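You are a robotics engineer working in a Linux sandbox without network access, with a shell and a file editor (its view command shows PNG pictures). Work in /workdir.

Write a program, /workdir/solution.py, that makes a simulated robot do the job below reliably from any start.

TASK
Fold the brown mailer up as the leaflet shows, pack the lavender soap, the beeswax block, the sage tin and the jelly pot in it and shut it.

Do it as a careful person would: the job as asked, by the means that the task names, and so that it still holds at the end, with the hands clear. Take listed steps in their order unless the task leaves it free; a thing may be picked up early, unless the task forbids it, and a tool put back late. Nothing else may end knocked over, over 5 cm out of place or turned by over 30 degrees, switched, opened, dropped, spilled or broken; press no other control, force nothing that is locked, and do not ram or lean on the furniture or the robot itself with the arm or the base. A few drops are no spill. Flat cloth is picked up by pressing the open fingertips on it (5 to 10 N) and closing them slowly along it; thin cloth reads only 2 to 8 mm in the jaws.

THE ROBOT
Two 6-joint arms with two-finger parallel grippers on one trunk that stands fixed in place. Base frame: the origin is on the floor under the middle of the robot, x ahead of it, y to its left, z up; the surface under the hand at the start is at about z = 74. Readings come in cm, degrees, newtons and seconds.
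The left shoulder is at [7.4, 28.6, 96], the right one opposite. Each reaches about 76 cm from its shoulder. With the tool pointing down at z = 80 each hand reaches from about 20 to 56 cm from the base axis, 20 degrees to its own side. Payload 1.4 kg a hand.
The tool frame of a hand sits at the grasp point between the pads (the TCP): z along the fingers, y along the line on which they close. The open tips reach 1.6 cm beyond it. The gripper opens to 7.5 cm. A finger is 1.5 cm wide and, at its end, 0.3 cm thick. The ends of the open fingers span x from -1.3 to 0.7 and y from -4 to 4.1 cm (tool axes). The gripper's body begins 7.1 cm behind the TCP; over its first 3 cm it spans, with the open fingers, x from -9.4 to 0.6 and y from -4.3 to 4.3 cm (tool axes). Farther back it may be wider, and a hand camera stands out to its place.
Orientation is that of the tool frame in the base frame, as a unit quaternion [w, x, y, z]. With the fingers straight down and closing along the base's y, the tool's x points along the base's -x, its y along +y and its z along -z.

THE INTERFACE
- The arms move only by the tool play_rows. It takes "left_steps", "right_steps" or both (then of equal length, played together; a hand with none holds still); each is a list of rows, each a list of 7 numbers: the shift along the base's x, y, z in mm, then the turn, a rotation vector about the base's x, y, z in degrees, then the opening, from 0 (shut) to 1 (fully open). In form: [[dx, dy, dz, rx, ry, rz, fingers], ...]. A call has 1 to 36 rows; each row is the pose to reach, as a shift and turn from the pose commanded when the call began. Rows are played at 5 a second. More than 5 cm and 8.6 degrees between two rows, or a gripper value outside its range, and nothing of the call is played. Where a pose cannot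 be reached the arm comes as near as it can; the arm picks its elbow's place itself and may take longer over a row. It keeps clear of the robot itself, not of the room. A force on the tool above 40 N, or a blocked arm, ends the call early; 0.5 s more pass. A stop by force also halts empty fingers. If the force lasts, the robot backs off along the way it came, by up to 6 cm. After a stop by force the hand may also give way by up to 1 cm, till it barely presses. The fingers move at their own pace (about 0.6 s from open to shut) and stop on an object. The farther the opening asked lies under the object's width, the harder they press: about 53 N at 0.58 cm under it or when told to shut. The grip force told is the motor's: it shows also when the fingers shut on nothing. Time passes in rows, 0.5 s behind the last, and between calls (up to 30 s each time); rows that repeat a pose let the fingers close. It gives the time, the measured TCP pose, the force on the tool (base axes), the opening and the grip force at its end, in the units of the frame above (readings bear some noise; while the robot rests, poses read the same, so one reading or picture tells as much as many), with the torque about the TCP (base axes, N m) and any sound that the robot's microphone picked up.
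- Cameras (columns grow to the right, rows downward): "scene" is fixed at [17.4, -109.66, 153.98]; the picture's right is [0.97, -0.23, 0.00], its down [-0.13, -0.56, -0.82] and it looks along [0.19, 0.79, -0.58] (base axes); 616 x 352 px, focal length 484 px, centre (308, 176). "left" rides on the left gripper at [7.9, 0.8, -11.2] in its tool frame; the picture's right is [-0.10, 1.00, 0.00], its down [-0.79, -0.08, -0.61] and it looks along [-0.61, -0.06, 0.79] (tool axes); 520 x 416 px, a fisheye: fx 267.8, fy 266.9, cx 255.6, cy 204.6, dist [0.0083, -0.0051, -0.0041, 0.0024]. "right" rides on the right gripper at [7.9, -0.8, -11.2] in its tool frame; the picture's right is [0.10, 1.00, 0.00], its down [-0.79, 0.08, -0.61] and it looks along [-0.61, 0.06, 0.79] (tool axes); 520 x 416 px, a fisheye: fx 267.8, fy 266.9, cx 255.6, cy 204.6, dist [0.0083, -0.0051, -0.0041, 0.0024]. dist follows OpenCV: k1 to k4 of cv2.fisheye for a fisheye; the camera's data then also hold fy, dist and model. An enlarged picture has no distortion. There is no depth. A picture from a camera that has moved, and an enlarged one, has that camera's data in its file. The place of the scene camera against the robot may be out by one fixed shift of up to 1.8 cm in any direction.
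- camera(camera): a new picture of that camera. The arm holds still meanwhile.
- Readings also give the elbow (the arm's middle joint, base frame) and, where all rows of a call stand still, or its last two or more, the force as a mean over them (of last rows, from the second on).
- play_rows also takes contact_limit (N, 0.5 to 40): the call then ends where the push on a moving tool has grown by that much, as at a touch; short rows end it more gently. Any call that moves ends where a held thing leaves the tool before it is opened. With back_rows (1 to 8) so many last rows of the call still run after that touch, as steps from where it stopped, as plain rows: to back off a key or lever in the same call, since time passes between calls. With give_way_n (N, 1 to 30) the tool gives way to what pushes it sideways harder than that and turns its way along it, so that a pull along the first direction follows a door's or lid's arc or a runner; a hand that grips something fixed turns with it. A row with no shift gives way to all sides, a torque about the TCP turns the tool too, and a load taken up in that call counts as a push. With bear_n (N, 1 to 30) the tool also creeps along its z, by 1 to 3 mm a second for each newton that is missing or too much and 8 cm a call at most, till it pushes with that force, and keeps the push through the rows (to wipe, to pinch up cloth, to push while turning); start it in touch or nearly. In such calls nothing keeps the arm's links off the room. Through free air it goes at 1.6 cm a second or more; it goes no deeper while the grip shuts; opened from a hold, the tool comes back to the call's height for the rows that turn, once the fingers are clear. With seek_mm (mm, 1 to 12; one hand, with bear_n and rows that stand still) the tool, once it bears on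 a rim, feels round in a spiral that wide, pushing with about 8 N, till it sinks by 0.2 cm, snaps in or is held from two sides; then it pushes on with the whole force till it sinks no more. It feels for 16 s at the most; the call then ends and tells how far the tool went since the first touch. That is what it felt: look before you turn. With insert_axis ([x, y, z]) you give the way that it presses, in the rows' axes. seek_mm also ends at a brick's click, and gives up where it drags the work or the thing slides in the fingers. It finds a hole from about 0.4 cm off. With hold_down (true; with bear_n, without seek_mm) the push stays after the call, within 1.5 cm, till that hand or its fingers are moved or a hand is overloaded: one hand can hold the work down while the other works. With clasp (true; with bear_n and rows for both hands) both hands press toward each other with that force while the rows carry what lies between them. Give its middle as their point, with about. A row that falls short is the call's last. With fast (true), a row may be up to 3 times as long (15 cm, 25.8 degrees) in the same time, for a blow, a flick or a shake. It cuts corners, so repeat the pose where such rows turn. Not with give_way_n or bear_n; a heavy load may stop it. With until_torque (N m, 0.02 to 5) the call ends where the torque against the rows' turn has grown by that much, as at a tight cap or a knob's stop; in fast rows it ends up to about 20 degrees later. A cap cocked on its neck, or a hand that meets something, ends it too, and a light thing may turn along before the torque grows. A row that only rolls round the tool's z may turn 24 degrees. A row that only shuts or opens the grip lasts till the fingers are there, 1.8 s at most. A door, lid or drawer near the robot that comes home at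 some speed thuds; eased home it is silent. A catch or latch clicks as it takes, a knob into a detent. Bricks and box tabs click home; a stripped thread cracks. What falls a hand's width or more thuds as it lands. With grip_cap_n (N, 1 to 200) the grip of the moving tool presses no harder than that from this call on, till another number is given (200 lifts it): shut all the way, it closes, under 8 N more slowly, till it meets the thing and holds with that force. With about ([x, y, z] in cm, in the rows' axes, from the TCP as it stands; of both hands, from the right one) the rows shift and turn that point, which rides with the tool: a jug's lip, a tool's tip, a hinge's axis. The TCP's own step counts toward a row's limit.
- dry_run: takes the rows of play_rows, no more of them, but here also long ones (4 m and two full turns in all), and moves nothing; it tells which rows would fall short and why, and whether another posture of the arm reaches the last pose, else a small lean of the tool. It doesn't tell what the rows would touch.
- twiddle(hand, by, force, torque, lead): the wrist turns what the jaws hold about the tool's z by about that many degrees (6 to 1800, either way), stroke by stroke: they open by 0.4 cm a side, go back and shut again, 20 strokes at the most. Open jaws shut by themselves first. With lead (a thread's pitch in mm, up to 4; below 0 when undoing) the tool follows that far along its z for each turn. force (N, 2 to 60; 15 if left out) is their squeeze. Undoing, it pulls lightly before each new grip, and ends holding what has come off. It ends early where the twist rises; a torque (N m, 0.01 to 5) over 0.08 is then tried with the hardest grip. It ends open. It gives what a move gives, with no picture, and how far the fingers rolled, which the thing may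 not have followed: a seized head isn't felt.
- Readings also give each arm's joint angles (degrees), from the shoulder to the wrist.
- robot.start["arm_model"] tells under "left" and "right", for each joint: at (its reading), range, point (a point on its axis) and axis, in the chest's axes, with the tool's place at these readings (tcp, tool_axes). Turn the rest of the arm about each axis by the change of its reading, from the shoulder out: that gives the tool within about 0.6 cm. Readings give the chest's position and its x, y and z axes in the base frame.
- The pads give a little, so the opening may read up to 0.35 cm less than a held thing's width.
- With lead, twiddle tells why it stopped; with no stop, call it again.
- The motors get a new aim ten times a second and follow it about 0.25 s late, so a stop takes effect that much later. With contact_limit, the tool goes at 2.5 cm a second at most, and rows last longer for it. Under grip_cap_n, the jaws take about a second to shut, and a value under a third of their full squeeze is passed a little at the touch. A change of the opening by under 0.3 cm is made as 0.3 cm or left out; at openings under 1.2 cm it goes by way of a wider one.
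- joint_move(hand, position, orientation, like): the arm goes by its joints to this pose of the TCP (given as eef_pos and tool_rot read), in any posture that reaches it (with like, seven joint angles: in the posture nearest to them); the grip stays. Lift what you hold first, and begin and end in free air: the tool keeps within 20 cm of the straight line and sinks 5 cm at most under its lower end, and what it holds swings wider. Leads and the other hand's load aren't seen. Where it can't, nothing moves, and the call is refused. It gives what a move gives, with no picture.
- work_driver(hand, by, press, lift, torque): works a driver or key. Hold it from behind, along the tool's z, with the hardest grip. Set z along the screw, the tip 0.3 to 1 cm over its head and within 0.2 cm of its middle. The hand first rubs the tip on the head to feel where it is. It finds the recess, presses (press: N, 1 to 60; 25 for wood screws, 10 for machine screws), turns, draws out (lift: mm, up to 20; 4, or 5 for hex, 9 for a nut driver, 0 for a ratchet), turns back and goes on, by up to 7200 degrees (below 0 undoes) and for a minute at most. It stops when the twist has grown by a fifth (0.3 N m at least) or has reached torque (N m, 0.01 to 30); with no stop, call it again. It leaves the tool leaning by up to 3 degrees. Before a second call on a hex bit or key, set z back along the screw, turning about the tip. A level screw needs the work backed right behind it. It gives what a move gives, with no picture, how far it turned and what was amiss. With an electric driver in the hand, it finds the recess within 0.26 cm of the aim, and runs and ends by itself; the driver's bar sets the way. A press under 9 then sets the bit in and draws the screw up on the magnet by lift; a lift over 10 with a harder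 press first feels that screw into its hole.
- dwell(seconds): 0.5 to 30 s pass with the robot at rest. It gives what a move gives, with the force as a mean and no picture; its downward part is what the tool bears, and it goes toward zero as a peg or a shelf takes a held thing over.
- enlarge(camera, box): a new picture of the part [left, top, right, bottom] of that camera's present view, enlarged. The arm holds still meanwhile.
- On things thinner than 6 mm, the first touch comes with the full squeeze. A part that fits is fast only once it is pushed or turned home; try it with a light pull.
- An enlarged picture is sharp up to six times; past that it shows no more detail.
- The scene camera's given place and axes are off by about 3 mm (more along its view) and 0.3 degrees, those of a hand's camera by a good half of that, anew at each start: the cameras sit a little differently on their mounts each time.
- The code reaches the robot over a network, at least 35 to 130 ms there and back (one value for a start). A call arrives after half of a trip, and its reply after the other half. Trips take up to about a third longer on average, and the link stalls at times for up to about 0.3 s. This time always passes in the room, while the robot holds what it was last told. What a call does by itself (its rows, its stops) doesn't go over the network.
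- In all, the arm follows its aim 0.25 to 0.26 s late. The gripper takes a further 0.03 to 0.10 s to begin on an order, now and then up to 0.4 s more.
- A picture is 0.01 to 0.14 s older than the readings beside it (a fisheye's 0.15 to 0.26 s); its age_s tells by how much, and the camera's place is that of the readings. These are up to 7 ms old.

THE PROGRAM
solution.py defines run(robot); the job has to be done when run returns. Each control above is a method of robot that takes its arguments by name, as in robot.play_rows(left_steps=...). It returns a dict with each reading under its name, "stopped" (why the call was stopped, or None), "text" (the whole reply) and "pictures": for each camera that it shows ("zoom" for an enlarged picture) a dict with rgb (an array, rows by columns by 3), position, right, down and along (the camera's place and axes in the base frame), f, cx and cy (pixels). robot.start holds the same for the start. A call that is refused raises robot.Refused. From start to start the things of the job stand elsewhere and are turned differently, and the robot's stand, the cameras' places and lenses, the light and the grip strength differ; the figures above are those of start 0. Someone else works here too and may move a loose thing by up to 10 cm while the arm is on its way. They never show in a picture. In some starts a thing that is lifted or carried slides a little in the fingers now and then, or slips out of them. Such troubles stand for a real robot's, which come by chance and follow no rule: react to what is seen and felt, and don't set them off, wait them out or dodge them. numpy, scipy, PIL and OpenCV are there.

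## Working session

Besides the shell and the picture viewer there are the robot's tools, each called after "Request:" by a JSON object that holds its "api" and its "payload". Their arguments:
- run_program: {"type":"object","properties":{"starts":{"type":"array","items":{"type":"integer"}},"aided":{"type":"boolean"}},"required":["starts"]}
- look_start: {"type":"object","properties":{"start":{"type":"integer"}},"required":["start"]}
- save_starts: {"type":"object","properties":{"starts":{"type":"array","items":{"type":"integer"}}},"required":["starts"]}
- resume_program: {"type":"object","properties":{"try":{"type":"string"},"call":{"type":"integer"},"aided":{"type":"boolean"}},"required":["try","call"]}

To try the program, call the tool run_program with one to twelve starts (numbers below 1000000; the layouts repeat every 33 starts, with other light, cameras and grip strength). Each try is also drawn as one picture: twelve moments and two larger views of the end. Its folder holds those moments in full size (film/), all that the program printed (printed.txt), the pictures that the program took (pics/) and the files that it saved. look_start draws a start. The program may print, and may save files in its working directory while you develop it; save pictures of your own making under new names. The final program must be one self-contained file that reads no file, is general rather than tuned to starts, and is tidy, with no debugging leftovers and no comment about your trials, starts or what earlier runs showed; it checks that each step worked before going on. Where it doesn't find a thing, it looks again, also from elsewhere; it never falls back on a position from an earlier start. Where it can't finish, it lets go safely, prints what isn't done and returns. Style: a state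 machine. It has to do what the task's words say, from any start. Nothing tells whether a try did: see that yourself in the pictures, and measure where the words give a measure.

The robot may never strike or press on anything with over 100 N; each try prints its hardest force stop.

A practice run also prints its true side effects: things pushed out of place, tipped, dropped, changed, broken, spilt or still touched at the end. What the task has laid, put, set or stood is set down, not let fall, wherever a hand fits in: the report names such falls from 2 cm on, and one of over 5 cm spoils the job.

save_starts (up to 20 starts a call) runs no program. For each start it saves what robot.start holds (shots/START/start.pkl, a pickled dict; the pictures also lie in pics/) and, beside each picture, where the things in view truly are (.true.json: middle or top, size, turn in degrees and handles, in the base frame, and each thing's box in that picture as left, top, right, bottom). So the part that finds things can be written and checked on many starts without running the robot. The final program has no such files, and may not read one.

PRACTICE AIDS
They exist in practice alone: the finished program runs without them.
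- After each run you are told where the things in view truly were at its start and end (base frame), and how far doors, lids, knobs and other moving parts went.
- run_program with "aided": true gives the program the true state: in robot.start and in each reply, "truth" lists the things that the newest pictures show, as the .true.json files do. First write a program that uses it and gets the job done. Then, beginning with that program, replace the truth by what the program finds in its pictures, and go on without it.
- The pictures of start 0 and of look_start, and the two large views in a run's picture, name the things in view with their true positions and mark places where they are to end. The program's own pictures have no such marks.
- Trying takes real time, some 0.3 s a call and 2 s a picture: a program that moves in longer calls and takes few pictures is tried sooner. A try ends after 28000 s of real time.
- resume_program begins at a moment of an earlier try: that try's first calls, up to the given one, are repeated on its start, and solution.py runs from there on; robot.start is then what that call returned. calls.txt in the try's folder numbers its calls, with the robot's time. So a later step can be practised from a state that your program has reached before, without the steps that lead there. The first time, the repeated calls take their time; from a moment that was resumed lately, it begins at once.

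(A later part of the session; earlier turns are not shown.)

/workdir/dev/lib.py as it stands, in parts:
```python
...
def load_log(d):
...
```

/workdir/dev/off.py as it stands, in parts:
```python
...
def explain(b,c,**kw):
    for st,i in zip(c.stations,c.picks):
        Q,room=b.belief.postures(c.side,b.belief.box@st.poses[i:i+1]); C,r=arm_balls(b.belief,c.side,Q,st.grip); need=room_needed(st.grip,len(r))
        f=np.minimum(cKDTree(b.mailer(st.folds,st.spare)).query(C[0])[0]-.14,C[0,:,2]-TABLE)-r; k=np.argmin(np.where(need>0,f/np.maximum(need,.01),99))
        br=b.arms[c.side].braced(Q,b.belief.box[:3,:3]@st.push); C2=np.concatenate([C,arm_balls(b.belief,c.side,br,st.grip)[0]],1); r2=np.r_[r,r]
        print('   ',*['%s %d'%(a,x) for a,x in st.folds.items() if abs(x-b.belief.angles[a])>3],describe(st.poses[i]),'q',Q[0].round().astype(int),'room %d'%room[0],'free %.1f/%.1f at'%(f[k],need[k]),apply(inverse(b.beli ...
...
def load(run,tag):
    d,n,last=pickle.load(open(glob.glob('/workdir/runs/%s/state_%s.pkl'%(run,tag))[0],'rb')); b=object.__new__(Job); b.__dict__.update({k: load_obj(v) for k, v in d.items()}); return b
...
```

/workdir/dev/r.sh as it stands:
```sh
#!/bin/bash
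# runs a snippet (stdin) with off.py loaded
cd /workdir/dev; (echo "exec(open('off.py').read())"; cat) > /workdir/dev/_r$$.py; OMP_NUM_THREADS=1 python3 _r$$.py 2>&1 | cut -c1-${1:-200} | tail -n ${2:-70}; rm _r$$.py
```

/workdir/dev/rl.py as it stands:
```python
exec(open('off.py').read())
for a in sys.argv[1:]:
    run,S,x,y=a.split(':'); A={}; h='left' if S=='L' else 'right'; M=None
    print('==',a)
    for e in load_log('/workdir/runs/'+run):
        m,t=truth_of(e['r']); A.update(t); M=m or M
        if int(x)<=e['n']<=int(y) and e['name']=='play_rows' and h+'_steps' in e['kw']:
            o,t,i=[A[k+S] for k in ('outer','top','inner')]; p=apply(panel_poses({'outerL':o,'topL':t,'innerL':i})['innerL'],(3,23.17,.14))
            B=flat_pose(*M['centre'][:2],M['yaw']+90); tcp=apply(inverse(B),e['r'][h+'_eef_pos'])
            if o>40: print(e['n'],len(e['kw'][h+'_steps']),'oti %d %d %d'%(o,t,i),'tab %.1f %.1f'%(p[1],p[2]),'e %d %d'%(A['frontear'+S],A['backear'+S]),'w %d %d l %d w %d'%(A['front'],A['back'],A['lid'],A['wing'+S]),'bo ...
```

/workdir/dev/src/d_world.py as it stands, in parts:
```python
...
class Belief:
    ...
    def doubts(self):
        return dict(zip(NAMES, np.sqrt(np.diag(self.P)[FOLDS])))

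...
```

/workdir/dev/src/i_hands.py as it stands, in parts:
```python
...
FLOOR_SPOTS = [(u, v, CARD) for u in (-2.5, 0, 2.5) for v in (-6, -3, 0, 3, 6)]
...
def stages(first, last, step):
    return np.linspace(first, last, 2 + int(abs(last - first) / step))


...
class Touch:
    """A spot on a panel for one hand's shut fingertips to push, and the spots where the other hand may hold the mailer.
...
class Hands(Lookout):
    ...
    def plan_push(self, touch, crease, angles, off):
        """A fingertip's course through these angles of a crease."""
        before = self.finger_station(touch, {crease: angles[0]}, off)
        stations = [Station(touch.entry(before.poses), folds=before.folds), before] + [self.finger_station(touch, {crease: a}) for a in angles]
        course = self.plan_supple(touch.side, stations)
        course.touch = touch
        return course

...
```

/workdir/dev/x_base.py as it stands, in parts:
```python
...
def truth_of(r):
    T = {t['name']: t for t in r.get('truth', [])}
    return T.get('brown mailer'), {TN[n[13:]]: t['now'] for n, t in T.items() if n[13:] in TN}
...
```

```bash
cd /workdir/dev && python3 rl.py 092_start53:R:396:416 092_start59:R:405:414 092_start65:R:0:600 092_start64:L:0:480 | cut -c1-170 | awk '/^==/{n=0} {n++; if(n<=8) print}'; for s in 51 52 53 59 62 64; do echo "-- $s"; grep -E "^#[0-9]+ bend " /workdir/runs/092_start$s/say.txt | awk '{n=substr($1,2)+0; if (n>130 && n<200) print}' | cut -c1-150 | tail -6; done
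```

```text
== 092_start53:R:396:416
403 36 oti 91 70 20 tab 2.7 6.5 e 109 100 w 87 91 l 1 w 1 box 40.5 -0.4 -2 t0 tcp [-3.7 -8.5  9.7] g 5.54 [-4. -5. 10.] 
404 14 oti 90 57 116 tab 8.6 0.5 e 89 89 w 87 91 l 1 w 1 box 40.5 -0.4 -2 t0 tcp [-2.7 -7.7  5.8] g 1.18 [-6.  0. 12.] 
405 4 oti 90 58 120 tab 9.2 0.4 e 89 90 w 87 91 l 1 w 1 box 40.5 -0.4 -2 t0 tcp [-2.7 -7.8  5.7] g 0.82 [-6. -0. 11.] 
406 4 oti 90 58 120 tab 9.2 0.4 e 89 90 w 87 91 l 1 w 1 box 40.5 -0.4 -2 t0 tcp [-2.7 -7.8  5.7] g 0.82 [-4.  0.  9.] 
407 6 oti 90 59 119 tab 9.2 0.4 e 90 90 w 87 91 l 1 w 1 box 40.5 -0.4 -2 t0 tcp [-2.6 -7.9  5.8] g 0.89 [-6. -2.  8.] 
408 10 oti 90 61 118 tab 9.2 0.4 e 90 90 w 87 91 l 1 w 1 box 40.5 -0.4 -2 t0 tcp [-2.9 -7.6  5.4] g 0.89 [-5. -1. 18.] 
409 8 oti 90 62 117 tab 9.2 0.4 e 89 89 w 87 91 l 1 w 1 box 40.5 -0.4 -2 t0 tcp [-3.2 -7.6  4.6] g 0.91 [ 0.  1. 15.] 
== 092_start59:R:405:414
411 36 oti 91 18 6 tab 6.6 12.8 e 122 96 w 87 91 l 1 w 0 box 41.8 0.4 -3 t0 tcp [ -3.  -12.1   8.5] g 4.2 [-4. -8. 12.] 
412 15 oti 92 22 11 tab 5.6 12.2 e 128 101 w 87 91 l 1 w 0 box 41.8 0.4 -3 t0 tcp [ -2.6 -13.1   7.6] g 5.52 [ 2. -1.  0.] 
== 092_start65:R:0:600
378 36 oti 52 3 3 tab 17.3 11.2 e 101 86 w 75 74 l 0 w 1 box 41.9 -0.1 3 t0 tcp [ -1.1 -15.7  11.5] g 3.1 [ 2. -0.  1.] 
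434 36 oti 85 86 11 tab 3.2 6.1 e 101 89 w 88 91 l 1 w 1 box 41.0 -0.2 0 t0 tcp [-3.5 -8.   8.2] g 5.5 [-1. -0.  3.] 
435 14 oti 90 78 102 tab 9.2 0.2 e 90 90 w 88 91 l 1 w 1 box 41.0 -0.1 0 t0 tcp [-3.2 -9.2  4. ] g 0.93 [-5. -1. 10.] 
436 4 oti 90 78 102 tab 9.2 0.2 e 89 89 w 88 91 l 1 w 1 box 41.0 -0.1 0 t0 tcp [-3.2 -9.2  4. ] g 0.86 [-4. -1. 10.] 
437 4 oti 90 78 102 tab 9.2 0.2 e 89 89 w 88 91 l 1 w 1 box 41.0 -0.1 0 t0 tcp [-3.2 -9.2  4. ] g 0.86 [-3. -1. 11.] 
438 6 oti 90 78 101 tab 9.2 0.2 e 90 90 w 88 91 l 1 w 1 box 41.0 -0.1 0 t0 tcp [-3.2 -9.2  4. ] g 0.91 [-3. -2.  8.] 
439 10 oti 90 79 100 tab 9.2 0.2 e 89 89 w 88 91 l 1 w 1 box 41.0 -0.1 0 t0 tcp [-3.4 -9.2  3.5] g 0.93 [-1. -0. 14.] click
== 092_start64:L:0:480
-- 51
#141 bend r[19.4 -11.4 6.3] lag[0.1 -0. 0.1] F[0 2 2] w0.0 | wingR 1 back 42 lid 1
#157 bend r[-0.6 -8.6 8.2] lag[0.8 0.6 0.6] F[1 -2 3] w0.0 | backearR 5 outerR -3 lid 7
#159 bend r[12.8 -8.3 9.3] lag[0.1 0. 0.2] F[-2 1 1] w0.0 | backearR 12 lid 1 back 71
#169 bend r[-0.2 -8.3 5.] lag[-0.5 0.3 -0.5] F[1 -6 9] w0.0 | backearR -5 backearL -6
#170 bend r[-0.5 -8.3 4.6] lag[-0.7 0.3 -0.8] F[0 -9 10] w0.0 | backearR -12 backearL -12
#173 bend r[10.8 -7.9 8.5] lag[-0.1 -0.1 -0.1] F[-2 1 1] w0.0 | backearR -6 lid 4 back 88
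-- 52
#145 bend l[19.4 11.4 6.3] lag[0.1 0. -0.1] F[-1 0 1] w0.0 | wingL 7 back 42 lid 1
#163 bend l[-0.3 8.1 8.6] lag[0.4 -0.2 0.5] F[4 2 0] w0.0 | backearR 1 backearL -1 lid 7
#165 bend l[13.3 8.2 9.3] lag[-0.1 0. -0.1] F[-5 -1 0] w0.0 | backearR 6 lid 1 back 70
#176 bend l[0. 8.1 5.4] lag[-0.8 -0.2 -0.7] F[2 3 8] w0.0 | backearR -6 backearL -5
#177 bend l[-0.2 7.9 4.9] lag[-1.1 -0. -1.4] F[2 4 11] w0.0 | backearR -12 backearL -12
#180 bend l[10.9 8.1 8.] lag[-0. 0.1 0.] F[-3 -1 1] w0.0 | backearL -24 backearR -24 back 92
-- 53
#144 bend l[19.5 11.4 6.5] lag[0. 0. -0.2] F[-6 -1 1] w0.0 | wingL 1 back 42 lid 1
#160 bend l[-0.8 8.3 8.5] lag[0.8 -0.4 0.6] F[3 0 0] w0.0 | backearL 4 outerL -2 lid 6
#162 bend l[13.1 8.2 9.4] lag[-0.1 -0. -0.] F[-4 0 0] w0.0 | backearL 8 lid 1 back 72
#171 bend l[-0.1 8.3 5.4] lag[-0.7 -0.4 -0.7] F[3 6 9] w0.0 | backearR -6 backearL -5
#172 bend l[-0.3 8. 4.9] lag[-1. -0.1 -1.3] F[3 5 10] w0.0 | backearR -12 backearL -12
#175 bend l[11. 8.3 8.1] lag[-0.1 -0.1 -0.] F[-3 -1 1] w0.0 | backearL -24 backearR -24 back 91
-- 59
#146 bend r[19.5 -11.3 6.4] lag[0. -0. -0.] F[-5 1 1] w0.0 | wingR 1 back 41 lid 1
#164 bend r[-0.5 -8.1 8.6] lag[0.5 0.2 0.4] F[3 -1 0] w0.0 | backearR 5 outerR -3 lid 6
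#166 bend r[13.2 -8.2 9.4] lag[-0.1 -0. -0.1] F[-4 1 1] w0.0 | backearR 12 lid 1 back 70
#174 bend r[-0.2 -8.3 5.4] lag[-0.5 0.4 -0.7] F[1 -7 10] w0.0 | backearR -4 backearL -5
#175 bend r[-0.5 -8.3 4.9] lag[-0.7 0.4 -1.2] F[-1 -10 12] w0.0 | backearR -11 backearL -12
#178 bend r[10.9 -8.1 8.2] lag[-0.1 -0.1 -0.1] F[-3 0 1] w0.0 | backearR -22 backearL -23 back 91
-- 62
#138 bend l[19.4 11.4 6.3] lag[0.1 0.1 0.] F[-3 -1 1] w0.0 | wingL 1 back 42 lid 1
#155 bend l[-0.5 8.2 8.5] lag[0.6 -0.1 0.2] F[2 2 -2] w0.0 | backearR 1 backearL -1 lid 7
#157 bend l[12.8 8.1 9.3] lag[0.2 0.1 0.] F[-2 -2 1] w0.0 | backearR 8 lid 1 back 69
#173 bend l[2.3 7.8 3.5] lag[0.1 0.2 -0.5] F[4 3 9] w0.0 | BOX 27.5 7.1 11 t0 backearL -5 backearR -5
#174 bend l[2.3 7.6 3.3] lag[-0.1 0.3 -0.7] F[3 4 11] w0.0 | backearL -8 backearR -9
#177 bend l[10.6 8.2 4.6] lag[-0.2 0. -0.1] F[-1 -1 2] w0.0 | backearR -2 back 85
-- 64
#136 bend r[19.5 -11.5 6.3] lag[0. 0. 0.] F[-4 1 2] w0.0 | wingR 1 back 42 lid 1
#158 bend r[-0.8 -8.5 8.2] lag[0.9 0.6 0.8] F[4 -1 0] w0.0 | backearL -1 backearR 3 outerR -2 lid 6
#160 bend r[12.9 -8.1 9.6] lag[-0.1 -0.1 -0.1] F[-3 1 2] w0.0 | backearR 9 lid 1 back 73
#171 bend r[0. -8.3 5.4] lag[-0.7 0.4 -0.7] F[0 -7 9] w0.0 | backearL -6 backearR -4
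#172 bend r[-0.3 -8.3 4.9] lag[-1. 0.4 -1.4] F[2 -10 12] w0.0 | backearL -12 backearR -12
#175 bend r[11. -8.2 8.2] lag[-0.1 0. -0.2] F[-3 0 0] w0.0 | backearR -22 backearL -23 back 91Traceback (most recent call last):
  File "/workdir/dev/rl.py", line 8, in <module>
    o,t,i=[A[k+S] for k in ('outer','top','inner')]; p=apply(panel_poses({'outerL':o,'topL':t,'innerL':i})['innerL'],(3,23.17,.14))
           ~^^^^^
KeyError: 'innerL'
```

```bash
cd /workdir/dev && ./r.sh <<'E'
for s,a,b in ((52,175,181),(51,168,174),(53,170,176),(55,150,200),(60,150,190),(63,140,190),(62,172,178)):
    print('--',s); A={}
    for e in load_log('/workdir/runs/092_start%d'%s):
        m,t=truth_of(e['r']); A.update(t)
        if a<=e['n']<=b and e['name']!='camera' and (A.get('back',0)>135 or s in(52,51)):
            print(e['n'],e['name'],{k:round(v,1) for k,v in t.items() if k in('back','lid','backearL','backearR')},e['r']['left_eef_pos'],e['r']['right_eef_pos'])
E
```

```text
-- 52
175 play_rows {'backearR': 6.5, 'backearL': -1.4, 'lid': 1.2, 'back': 70.0} [51.87, 12.28, 82.18] [43.3, -14.52, 75.1]
176 play_rows {'backearR': -5.9, 'backearL': -5.4} [39.69, 9.52, 80.11] [43.4, -14.56, 75.15]
177 play_rows {'backearR': -12.4, 'backearL': -12.0} [39.51, 9.35, 79.6] [43.4, -14.57, 75.15]
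178 dwell {'backearL': -43.9, 'backearR': -43.9} [38.91, 9.19, 78.66] [43.4, -14.57, 75.15]
179 dwell {'backearL': -45.3, 'backearR': -45.4} [38.89, 9.17, 78.65] [43.4, -14.57, 75.15]
180 play_rows {'backearL': -24.2, 'backearR': -24.3, 'lid': 1.6, 'back': 91.7} [50.2, 11.81, 83.04] [43.29, -14.58, 75.09]
181 play_rows {'backearR': -24.3, 'backearL': -24.2} [48.48, 20.87, 84.24] [43.29, -14.58, 75.09]
-- 51
168 play_rows {'backearR': 12.2, 'backearL': -0.6, 'lid': 1.2, 'back': 71.0} [44.31, 11.59, 75.68] [42.33, -16.69, 81.61]
169 play_rows {'backearR': -4.8, 'backearL': -5.9} [44.37, 11.52, 75.75] [32.08, -9.45, 79.05]
170 play_rows {'backearR': -12.5, 'backearL': -12.3} [44.41, 11.59, 75.72] [31.79, -9.26, 78.56]
171 dwell {'backearR': -26.7, 'backearL': -27.6} [44.42, 11.6, 75.72] [31.54, -9.06, 78.15]
172 dwell {'backearR': -26.7, 'backearL': -27.6} [44.42, 11.6, 75.72] [31.53, -9.05, 78.16]
173 play_rows {'backearR': -5.6, 'backearL': -13.3, 'lid': 3.5, 'back': 88.0} [44.4, 11.6, 75.72] [41.14, -15.46, 82.86]
174 play_rows {'backearL': -13.3, 'backearR': -5.6} [44.4, 11.6, 75.72] [35.58, -22.83, 83.64]
-- 53
-- 55
-- 60
-- 63
-- 62
```

```bash
cd /workdir/dev && cat src/f_plan.py
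```

```text
# ---------------------------------------------------------------- keeping clear of things

PLATE_FRONT, PLATE_TOP = 15.0, 90.5
BLADE = ((1.2, -0.5, 0.4), (0.0, -1.5, 0.55), (-1.5, -2.8, 1.0), (-3.0, -4.0, 1.5), (-4.4, -5.4, 2.1), (-5.6, -8.2, 2.3))


def hand_balls(width):
    """Balls (x, y, z, radius; tool frame) that fill the hand, the fingers first."""
    fingers = [(x, s * min(width / 2 + t / 2, 4.3 - t / 2), z, max(t / 2, 0.3))
               for z, far, t in BLADE for s in (1, -1)
               for x in np.linspace(0.65 - max(t / 2, 0.3), far, 2 + int(-far / 1.8))]
    body = [(x, y, -7.55, 1.25) for x in (-8.3, -5.7, -3.1, -0.5) for y in (-3.2, -1.1, 1.1, 3.2)]
    wrist = [(-4.45, 0, z, 3.2) for z in (-11.0, -14.5, -18.0)]
    camera = [(7.9, 0, -11.2, 2.2), (4.5, 0, -11.3, 1.0), (2.5, 0, -11.3, 1.0), (0, 0, -11.3, 1.5)]
    return np.array(fingers + body + wrist + camera), len(fingers)


def arm_balls(belief, side, Q, width, load=None):
    """Centres (postures, balls, 3) and radii of the balls that fill hand and forearm."""
    joints, foot, tip = belief.errors(side)
    R, p, points, axes = belief.chains[side].forward_many(np.atleast_2d(Q) + joints)
    balls, _ = hand_balls(width)
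    if load is not None:
        balls = np.vstack([balls, load])
    s = np.linspace(0, 1, 6)[None, :, None]
    centres = np.concatenate([np.einsum('nij,mj->nmi', R, balls[:, :3] + tip) + p[:, None],
                              points[:, 2:3] * (1 - s) + points[:, 3:4] * s,
                              points[:, 4:5] + np.array([0.0, 3.8])[:, None] * axes[:, 4:5]], axis=1) + foot
    return centres, np.r_[balls[:, 3], 6.5, 6.5, 6.0, 5.2, 4.4, 4.4, 3.8, 4.3]


def room_needed(width, count):
    """Room (cm) that each of an arm's balls should keep from the things; none for the fingertips."""
    balls, _ = hand_balls(width)
    away = np.hypot(balls[:, 0], TIP - balls[:, 2])
    return np.r_[np.where(away < 2.0, 0.0, np.minimum(0.13 * away, 1.3)), np.full(count - len(balls), 1.5)]


def penalty(ratio):
    """Small where there is more room than needed (ratio 1), steep where there is none."""
    return np.exp(np.minimum(3 * (0.5 - ratio), 8))


def make_panel_points(step=0.7):
    grid = np.stack(np.meshgrid(np.arange(-13, 31, step), np.arange(-24, 24, step)), -1).reshape(-1, 2)
    points = {}
    for i, name in enumerate(NAMES):
        inner = grid[inside_outline(PANELS[name][3], grid)]
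        points[name] = np.vstack([np.c_[inner, np.full(len(inner), CARD / 2)], EDGE_PLACE[EDGE_PANEL == i]])
    return points


PANEL_POINTS = make_panel_points()


def mailer_points(box, angles, names=NAMES):
    poses = panel_poses(angles)
    return np.vstack([apply(box @ poses[name], PANEL_POINTS[name]) for name in names])


def tree_of(points):
    return cKDTree(points, leafsize=32, balanced_tree=False, compact_nodes=False)


def room_to(tree, centres, radii, enough=4.0):
    """Per posture and ball, the room to a tree's nearest point, up to what is enough."""
    room, bounds = np.zeros(centres.shape[:2]), np.ceil(radii + enough)
    for bound in np.unique(bounds):
        room[:, bounds == bound] = tree.query(centres[:, bounds == bound], distance_upper_bound=bound)[0]
    return np.minimum(room - radii, enough)


def room_to_plate(centres, radii):
    beyond = np.maximum(centres[..., [0, 2]] - (PLATE_FRONT, PLATE_TOP), 0)
    return (np.linalg.norm(beyond, axis=-1) - radii).min(axis=-1)


def room_between(centres, radii, others):
    """Per posture, the room between its balls and other balls (x, y, z, radius)."""
    room, k = np.full(len(centres), 8.0), radii > 0.5
    for radius in np.unique(others[:, 3]):
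        room = np.minimum(room, room_to(tree_of(others[others[:, 3] == radius, :3]), centres[:, k], radii[k] + radius, 8.0).min(axis=1))
    return room


class Route:
    """Finds a way in joint space that keeps one arm off the table, the robot and a cloud of points."""

    def __init__(self, belief, side, width, cloud, other, load=None):
        self.belief, self.side, self.width, self.load = belief, side, width, load
        self.tree, self.other = tree_of(cloud), other
        self.range = belief.chains[side].range + (6, -6)
        self.random = np.random.default_rng(0)

    def room(self, Q):
        """Per posture: room (cm) to the things, the table, the robot's plate and the other arm."""
        centres, radii = arm_balls(self.belief, self.side, Q, self.width, self.load)
        things = room_to(self.tree, centres, radii, 3.2).min(axis=1)
        table = (centres[..., 2] - radii).min(axis=1) - TABLE
        return np.c_[things, table, room_to_plate(centres, radii), room_between(centres, radii, self.other)]

    def free(self, a, b):
        count = 2 + int(np.abs(b - a) @ (0.9, 0.9, 0.8, 0.5, 0.4, 0.25) / 1.2)
        Q = a + np.linspace(0, 1, count)[:, None] * (b - a)
        need = np.tile((self.berth, 2.0, 1.0, 3.5), (count, 1))
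        for end, room in self.ends:
            away = np.abs(Q - end) @ (0.7, 0.7, 0.6, 0.4, 0.3, 0.15)
            need = np.minimum(need, room - 0.25 + self.flare * np.maximum(away[:, None] - 3, 0))
        return (self.room(Q[::4]) >= need[::4]).all() and (self.room(Q) >= need).all()

    def find(self, start, goal):
        """Postures from start to goal, with a wide berth if that can be had; the room that is asked for flares out from that at the ends."""
        self.ends = list(zip((start, goal), self.room(np.array([start, goal]))))
        for self.berth, self.flare, attempts in ((3.1, 0.25, 120), (2.2, 0.12, 700)):
            path = self.search(start, goal, attempts)
            if path:
                return path
        return None

    def exits(self, end):
        """Short paths from a posture: none, and those on which the tool rises or draws back."""
        T, paths = self.belief.tool(self.side, end), [[end]]
        for way in (Z, -T[:3, 2], unit(Z - 0.4 * X)):
            path = [end]
            for distance in (3, 6, 10):
                q = self.belief.joints_for(self.side, shifted(T, distance * way), path[-1])
                if not self.free(path[-1], q):
                    break
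                path = path + [q]
                paths.append(path)
        return paths

    def search(self, start, goal, attempts):
        if self.free(start, goal):
            return [start, goal]
        trees = [self.exits(start), self.exits(goal)]
        for attempt in range(attempts):
            mine, theirs = trees[attempt % 2], trees[1 - attempt % 2]
            spread = np.array([14, 14, 16, 18, 18, 20]) * min(0.4 + attempt / 60, 2.0)
            aim = start + self.random.random() * (goal - start) + spread * self.random.normal(size=6)
            aim = np.clip(aim, *self.range.T)
            branch = min(mine, key=lambda path: np.abs(path[-1] - aim).sum())
            reach = np.abs(aim - branch[-1]).max()
            aim = branch[-1] + (aim - branch[-1]) * min(1.0, self.random.uniform(4, 40) / reach)
            if not self.free(branch[-1], aim):
                continue
            mine.append(branch + [aim])
            for path in sorted(theirs, key=lambda path: np.abs(path[-1] - aim).sum())[:2]:
                if self.free(aim, path[-1]):
                    whole = mine[-1] + path[::-1]
                    return self.shortened(whole if attempt % 2 == 0 else whole[::-1])
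        return None

    def shortened(self, path):
        for _ in range(2):
            path = [a + s * (b - a) for a, b in zip(path, path[1:]) for s in (0, 0.5)] + [path[-1]]
            short, i = [path[0]], 0
            while i < len(path) - 1:
                i = next((j for j in range(len(path) - 1, i + 1, -1) if self.free(path[i], path[j])), i + 1)
                short.append(path[i])
            path = short
        return path


# ---------------------------------------------------------------- choosing how a hand stands

AWKWARD = 3.0
NOTHING = np.zeros((0, 4))
EYE, SIGHT = np.array([7.9, 0, -11.2]), unit([-0.3, 0, 1])


def hand(tip, along, back):
    """Tool pose with the fingers' ends at tip, pointing along, the camera's side towards back."""
    z = unit(along)
    x = unit(np.asarray(back, float) - z * np.dot(back, z))
    return pose(np.array([x, np.cross(z, x), z]).T, np.asarray(tip, float) - TIP * z)


def pad(tip, along, back, push, width):
    """The same for the open finger whose inner face leads in the direction of push."""
    T = hand(tip, along, back)
    return T @ pose(p=np.sign(T[:3, 1] @ push) * width / 2 * Y)


def drawn_back(T, distance):
    return T @ pose(p=-distance * Z)


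def leaning(towards, degrees):
    """Finger direction: down, leaning by degrees towards a heading."""
    return heading(towards) * np.sin(np.radians(degrees)) - Z * np.cos(np.radians(degrees))


def slanting(ahead, left):
    """Finger direction: down, leaning by these degrees towards x and towards y."""
    return unit([np.tan(np.radians(ahead)), np.tan(np.radians(left)), -1])


def make_attitudes():
    """Turns of a hand: fingers down or leaning by up to 70 degrees, rolled in steps of 20."""
    return np.array([turn(heading(towards + 90), -lean) @ turn(Z, back) @ np.diag([1.0, -1, -1])
                     for lean in range(0, 71, 10)
                     for towards in np.linspace(0, 360, max(1, round(36 * np.sin(np.radians(lean)))), endpoint=False)
                     for back in range(0, 360, 20)])


ATTITUDES = make_attitudes()


def touching(point, towards, attitudes=ATTITUDES):
    """Poses, one for each attitude, in which the shut fingertips touch this point as they push towards a direction."""
    poses = np.tile(np.eye(4), (len(attitudes), 1, 1))
    slopes = towards @ attitudes[:, :, :2]
    corner = np.einsum('nij,nj->ni', attitudes[:, :, :2], np.clip(8 * slopes, -1, 1) * (0.6, 0.3))
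    poses[:, :3, :3] = attitudes
    poses[:, :3, 3] = point - corner - TIP * attitudes[:, :, 2]
    return poses


def viewing(point, distance, attitudes=ATTITUDES):
    """Poses, one for each attitude, in which the hand's camera has a free view of a point."""
    poses = np.tile(np.eye(4), (len(attitudes), 1, 1))
    poses[:, :3, :3] = attitudes
    poses[:, :3, 3] = point - attitudes @ (EYE + distance * SIGHT)
    return poses


class Station:
    """Poses (mailer frame) among which a hand is to choose at one point of its way. folds: the fold angles that
    will have changed by then; spare: the panels that the hand is to touch there; place: where the mailer will have got to."""

    def __init__(self, poses, grip=0.0, push=(0, 0, 0), folds=None, spare=(), dislike=0.0, place=None):
        self.poses, self.grip, self.push, self.place = np.array(poses), grip, np.array(push, float), place
        self.folds, self.spare, self.dislike = folds or {}, spare, dislike + np.zeros(len(poses))

    def way(self, i):
        return Way(self.poses[i], self.grip, self.push)


class Course:
    """The pose that a hand has chosen at each of its stations, and the greatest awkwardness among them."""

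    def __init__(self, side, stations, picks, cost):
        self.side, self.stations, self.picks, self.cost = side, stations, picks, cost
        self.ways = [station.way(i) for station, i in zip(stations, picks)]


class Planner(Body):
    """Chooses poses and routes that keep clear of the mailer, the other things and the robot."""

    def __init__(self, robot):
        super().__init__(robot)
        self.cloud = np.array([[200.0, 0, 0]])

    def balls(self, side, Q=None, width=None):
        arm = self.arms[side]
        Q = np.vstack([arm.q, arm.braced(arm.aim, arm.push)]) if Q is None else Q
        centres, radii = arm_balls(self.belief, side, Q, arm.width if width is None else width)
        balls = np.c_[centres.reshape(-1, 3), np.tile(radii, len(centres))]
        return balls[balls[:, 3] > 0.5]

    def swept(self, course):
        """Balls that fill the room which an arm takes up along its course."""
        box, balls = self.belief.box, []
        for way in course.ways:
            q = self.belief.postures(course.side, box @ way.T[None])[0]
            balls.append(self.balls(course.side, np.vstack([q, self.arms[course.side].braced(q, box[:3, :3] @ way.push)]), way.grip))
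        balls = np.vstack(balls)
        return balls[np.unique(np.round(balls * (1, 1, 1, 10)), axis=0, return_index=True)[1]]

    def mailer(self, folds=None, spare=(), place=None):
        return mailer_points(self.belief.box if place is None else place, {**self.belief.angles, **(folds or {})},
                             [name for name in NAMES if name not in spare])

    def wake(self, course):
        """Points that fill the room through which the card swings along a course."""
        marks = [{**self.belief.angles, **station.folds} for station in course.stations]
        points = np.vstack([self.mailer({name: a[name] + s * (b[name] - a[name]) for name in a})
                            for a, b in zip(marks, marks[1:]) if a != b for s in np.linspace(0, 1, 7)] + [self.mailer()])
        return points[np.unique(np.round(points) @ (1, 1e3, 1e6), return_index=True)[1]]

    def awkwardness(self, side, station, others=NOTHING, cloud=NOTHING[:, :3], wanted=True):
        """For each pose of a station, a cost that grows as it nears the joints' ends, the things, the robot or other balls."""
        arm, box = self.arms[side], self.belief.box if station.place is None else station.place
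        Q, room = self.belief.postures(side, box @ station.poses)
        braced = arm.braced(Q, box[:3, :3] @ station.push)
        room = np.minimum(room, arm.chain.room(braced) + 2)
        total = np.full(len(Q), np.inf)
        i = np.flatnonzero((room > 3) & np.isfinite(station.dislike) & wanted)
        if not len(i):
            return total
        centres, radii = arm_balls(self.belief, side, Q[i], station.grip)
        need = room_needed(station.grip, len(radii))
        k = need > 0
        card = tree_of(np.vstack([self.mailer(station.folds, station.spare, box), cloud]))
        free = np.minimum(room_to(card, centres[:, k], radii[k] + CARD / 2, 2 * need[k]), centres[:, k, 2] - TABLE - radii[k])
        cost = penalty(room[i] / 14) + penalty((free / need[k]).min(axis=1)) + station.dislike[i]
        keep = cost < max(cost.min(), AWKWARD) + 2
        i, cost, centres = i[keep], cost[keep], centres[keep]
        free = room_to(tree_of(self.cloud), centres, radii)
        cost += penalty((free / np.maximum(need, 0.4)).min(axis=1))
        centres, radii = np.concatenate([centres, arm_balls(self.belief, side, braced[i], station.grip)[0]], axis=1), np.r_[radii, radii]
        cost += penalty((room_to_plate(centres, radii) - self.plate_margin) / 2)
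        for part in np.array_split(np.argsort(cost), 1 + len(i) * len(others) // 200000):
            if cost[part[0]] < total.min():
                total[i[part]] = cost[part] + penalty((room_between(centres[part], radii, others) - 1.5) / 3)
        return total

    def plan_rigid(self, side, stations, **surroundings):
        """The course that takes the same pose of each station, with the least awkwardness."""
        costs = []
        for station in stations:
            costs.append(self.awkwardness(side, station, wanted=np.isfinite(costs[-1]) if costs else True, **surroundings))
        best = int(np.argmin(np.mean(costs, axis=0) + np.max(costs, axis=0)))
        return Course(side, stations, [best] * len(stations), max(cost[best] for cost in costs))

    def plan_supple(self, side, stations, **surroundings):
        """The course with the least awkwardness and turning in all."""
        costs = [self.awkwardness(side, station, **surroundings) for station in stations]
        usable = [np.argsort(cost)[:max(1, min(500, np.isfinite(cost).sum()))] for cost in costs]
        quats = [Rot.from_matrix(station.poses[i, :3, :3]).as_quat() for station, i in zip(stations, usable)]
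        total, came = costs[0][usable[0]], []
        for k in range(1, len(stations)):
            turned = 2 * np.degrees(np.arccos(np.minimum(np.abs(quats[k - 1] @ quats[k].T), 1)))
            paths = total[:, None] + (turned / 32) ** 2 + np.maximum(turned - 35, 0)
            came.append(paths.argmin(axis=0))
            total = paths.min(axis=0) + costs[k][usable[k]]
        chain = [int(total.argmin())]
        for step in reversed(came):
            chain.insert(0, step[chain[0]])
        picks = [i[k] for i, k in zip(usable, chain)]
        return Course(side, stations, picks, max(total.min() / len(stations), *(cost[i] for cost, i in zip(costs, picks))))

    def route(self, side, way, load=None):
        """Postures that take one tool through free air to a pose (base frame); None if no way is found."""
        arm = self.arms[side]
        width = max(arm.grip if way.grip is None else way.grip, arm.width)
        route = Route(self.belief, side, width, np.vstack([self.cloud, self.mailer()]), self.balls(OTHER[side]), load)
        return route.find(arm.aim, self.posture(side, way.T))
```

```bash
cd /workdir/dev && for d in /workdir/runs/09[012]_start*; do echo -n "$(basename $d) "; grep -A1 -E "^#[0-9]+ ears .*bend:be" $d/say.txt | grep -E "plan_push" | awk '{printf "%s%s ", $3, $4}'; echo; done | paste - - - ; grep -n "backear\|'wing" src/a_geom.py | head
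```

```text
090_start1 	090_start10 	090_start11 
090_start12 	090_start13 	090_start17 
090_start21 	090_start23 	090_start3 
090_start5 	091_start33 	091_start34 
091_start35 	091_start37 	091_start39 
091_start40 	091_start41 	091_start42 
091_start47 	091_start48 	091_start49 
091_start50 	092_start51 	092_start52 
092_start53 	092_start55 	092_start57 
092_start59 	092_start60 	092_start61 
092_start62 	092_start63 	092_start64 
092_start65 		
134:                ('backear' + side, 'back', 9.5, ear),
135:                ('wing' + side, 'lid', 8.72, wing)):
```

```bash
cd /workdir/dev && for d in /workdir/runs/09[012]_start*; do echo -n "$(basename $d | sed s/_start/:/) "; awk '/^#[0-9]+ (survey|clear|back_wall|front_wall|ears|side_walls|wings|pack|tuck|shut|recover) /{e=($0 ~ /ears .*bend:be/)} e && /plan plan_push/{printf "%s%s ", $3, $4}' $d/say.txt; echo; done | paste - - - - ; sed -n 112,150p src/a_geom.py
```

```text
090:1 r0.5 	090:10 r0.5 	090:11 r0.9 	090:12 r0.7 
090:13 r0.6 	090:17 r0.5 	090:21 r0.5 	090:23 r0.6 
090:3 r0.5 	090:5 r0.4 	091:33 	091:34 r0.4 
091:35 r0.5 	091:37 r0.7 	091:39 r0.4 	091:40 r0.5 
091:41 r0.6 	091:42 	091:47 r0.6 	091:48 r0.6 
091:49 r0.6 	091:50 r0.4 	092:51 r0.4 	092:52 r3.2 r3.2 
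092:53 r0.8 	092:55 r0.4 	092:57 r0.5 	092:59 r0.5 
092:60 r0.6 	092:61 r0.9 r3.2 	092:62 l0.6 	092:63 r0.4 
092:64 l0.8 	092:65 r0.6 		
    return half + [(u, -v) for u, v in reversed(half)]


def make_panels():
    """name: (parent, point on the crease, axis of the fold, outline)."""
    panels = {
        'floor': (None, (0, 0), X, mirrored([(-6.15, 9.83), (6.15, 9.83)])),
        'front': ('floor', (-6.15, 0), Y, mirrored([(-11.35, .3), (-11.7, .8), (-12.38, 1.05), (-12.38, 9.5), (-6.15, 9.5)])),
        'back': ('floor', (6.15, 0), -Y, mirrored([(6.15, 9.5), (12.42, 9.5)])),
        'lid': ('back', (12.42, 0), -Y, mirrored([(12.42, 8.72), (24.38, 8.72)])),
        'tuck': ('lid', (24.38, 0), -Y, mirrored([(24.38, 8.15), (27.7, 8.15), (28.75, 7.85), (29.55, 7.05), (29.85, 6.0)])),
    }
    ear = [(12.2, 9.5), (12.0, 12.75), (10.63, 15.2), (6.9, 15.2), (6.48, 14.75), (6.48, 9.5)]
    wing = [(12.65, 8.72), (12.8, 9.4), (13.2, 10.4), (14.1, 11.55), (15.3, 12.55), (17.7, 14.0), (21.75, 14.0), (23.6, 8.72)]
    inner = [(-5.85, 16.81), (-5.55, 22.87), (-4.4, 22.87), (-4.2, 23.17), (-2.2, 23.17), (-2.0, 22.87),
             (2.0, 22.87), (2.2, 23.17), (4.2, 23.17), (4.4, 22.87), (5.55, 22.87), (5.85, 16.81)]
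    for side, s in (('L', 1), ('R', -1)):
        for name, parent, crease, outline in (
                ('outer' + side, 'floor', 9.83, [(-6.25, 9.83), (-6.25, 16.12), (6.25, 16.12), (6.25, 9.83)]),
                ('top' + side, 'outer' + side, 16.12, [(-5.87, 16.12), (-5.87, 16.81), (5.87, 16.81), (5.87, 16.12)]),
                ('inner' + side, 'top' + side, 16.81, inner),
                ('frontear' + side, 'front', 9.5, [(-u, v) for u, v in ear]),
                ('backear' + side, 'back', 9.5, ear),
                ('wing' + side, 'lid', 8.72, wing)):
            panels[name] = (parent, (0, s * crease), s * X, [(u, s * v) for u, v in outline])
    return {name: (parent, np.array([*crease, CARD / 2]), axis, np.array(outline, float))
            for name, (parent, crease, axis, outline) in panels.items()}


PANELS = make_panels()
NAMES = list(PANELS)


def panel_poses(angles):
    """For each panel, the pose that carries it from the flat blank to its folded place."""
    poses = {}
    for name, (parent, crease, axis, _) in PANELS.items():
        poses[name] = np.eye(4) if parent is None else poses[parent] @ about(crease, axis, angles.get(name, 0.0))
    return poses
```

```bash
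cd /workdir/dev && ./r.sh <<'E'
for run,tag in (('092_start52',293),('092_start61',304)):
    b=load(run,tag); A=b.belief.angles; print(run,{k:round(A[k]) for k in ('back','lid','wingR','backearR','front','frontearR')},round(b.belief.doubts['backearR'],1),b.belief.box[:2,3])
    t=Touch('right','backearR',(8.6,-13.5),FLOOR_SPOTS)
    st=A['backearR']-min(1.5*b.belief.doubts['backearR'],10)
    c=b.plan_push(t,'backearR',stages(st,148,24),1.2); print(c.cost); explain(b,c)
E
```

```text
092_start52 {'back': 80, 'lid': 0, 'wingR': 0, 'backearR': -23, 'front': 71, 'frontearR': 90} 0.5 [41.9 -0.5]
2.9006570550010204
    (14 59 c175) q [-2 69 58 51 32 -5] room 29 free 4.8/1.2 at [  9.  -25.6   6. ] plate 16.8  dis 0.0 cost 0.0
    (14 69 c176) q [ 1 81 47 52 21 -3] room 19 free 0.2/0.4 at [  9.5 -15.4   3.5] plate 15.2  dis 1.9 cost 2.9
    (14 69 c176) q [ 0 78 53 51 22 -5] room 19 free 1.1/1.2 at [  8.8 -22.9   2.3] plate 15.6  dis 1.9 cost 2.3
    backearR -1 (14 69 c176) q [-1 75 59 49 22 -7] room 19 free 1.2/1.2 at [  7.4 -23.3   2.4] plate 16.1  dis 1.0 cost 1.3
    backearR 19 (-5 59 c-178) q [ 2 77 49 66 32 -9] room 21 free 0.8/0.4 at [  5.9 -15.9   4.4] plate 15.8  dis 0.2 cost 0.3
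    backearR 40 (-5 59 c-178) q [ 2 72 59 60 32 -8] room 27 free 2.8/1.3 at [ 13.2 -22.1   4.1] plate 16.4  dis 0.2 cost 0.2
    backearR 62 (-5 59 c-178) q [ 4 68 66 55 32 -6] room 29 free 2.8/1.3 at [  7.3 -17.8  10. ] plate 16.9  dis 0.2 cost 0.2
    backearR 83 (14 59 c165) q [ 4 57 92 20 32 26] room 30 free 2.1/1.3 at [  9.  -21.7   3.3] plate 18.5  dis 0.1 cost 0.2
    backearR 105 (31 58 c159) q [  6  49 110 -11  37  38] room 35 free 2.2/1.3 at [  6.3 -16.8  10.4] plate 17.7  dis 0.1 cost 0.1
    backearR 126 (42 55 c144) q [  9  47 123 -35  47  65] room 44 free 2.2/1.3 at [  4.5 -20.    3.8] plate 15.5  dis 0.1 cost 0.1
    backearR 148 (42 55 c144) q [ 11  48 121 -36  48  67] room 45 free 1.9/1.3 at [  5.5 -14.9   9.4] plate 15.6  dis 0.1 cost 0.2
092_start61 {'back': 73, 'lid': 2, 'wingR': 0, 'backearR': -14, 'front': 79, 'frontearR': 99} 0.3 [42.2 -0.4]
2.096993512061833
    (14 49 c162) q [-1 61 70 41 40 20] room 38 free 6.0/1.3 at [ 14.5 -27.2   7.2] plate 17.8  dis 0.0 cost 0.0
    (0 50 c166) q [ 3 80 38 64 40 19] room 18 free 0.3/0.4 at [  9.4 -15.6   3.5] plate 14.8  dis 1.4 cost 2.1
    (14 59 c165) q [ 0 69 67 37 30 22] room 27 free 0.4/0.4 at [  8.2 -15.7   4.3] plate 16.6  dis 1.7 cost 2.0
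    backearR 8 (-5 59 c-178) q [ 1 80 43 69 30 -8] room 19 free 0.4/0.4 at [  6.9 -16.    4.3] plate 14.9  dis 0.5 cost 0.8
    backearR 31 (-5 59 c-178) q [ 2 74 55 62 30 -7] room 25 free 2.9/1.3 at [ 14.1 -22.4   4.2] plate 15.8  dis 0.2 cost 0.3
    backearR 55 (-5 59 c-178) q [ 3 69 63 56 30 -5] room 28 free 3.2/1.3 at [ 10.5 -18.2  10.2] plate 16.5  dis 0.2 cost 0.2
    backearR 78 (14 59 c165) q [ 3 57 91 20 30 27] room 28 free 2.4/1.3 at [  9.5 -22.    3.7] plate 18.2  dis 0.1 cost 0.2
    backearR 101 (31 58 c159) q [  6  49 109 -10  36  40] room 33 free 2.6/1.3 at [  9.2 -18.   10.8] plate 17.6  dis 0.1 cost 0.1
    backearR 124 (42 55 c144) q [  9  47 122 -34  45  66] room 43 free 2.5/1.3 at [  4.9 -20.2   4.1] plate 15.4  dis 0.1 cost 0.1
    backearR 148 (42 55 c144) q [ 12  49 120 -36  47  68] room 45 free 2.0/1.3 at [  7.9 -16.4   9.3] plate 15.5  dis 0.1 cost 0.2
```

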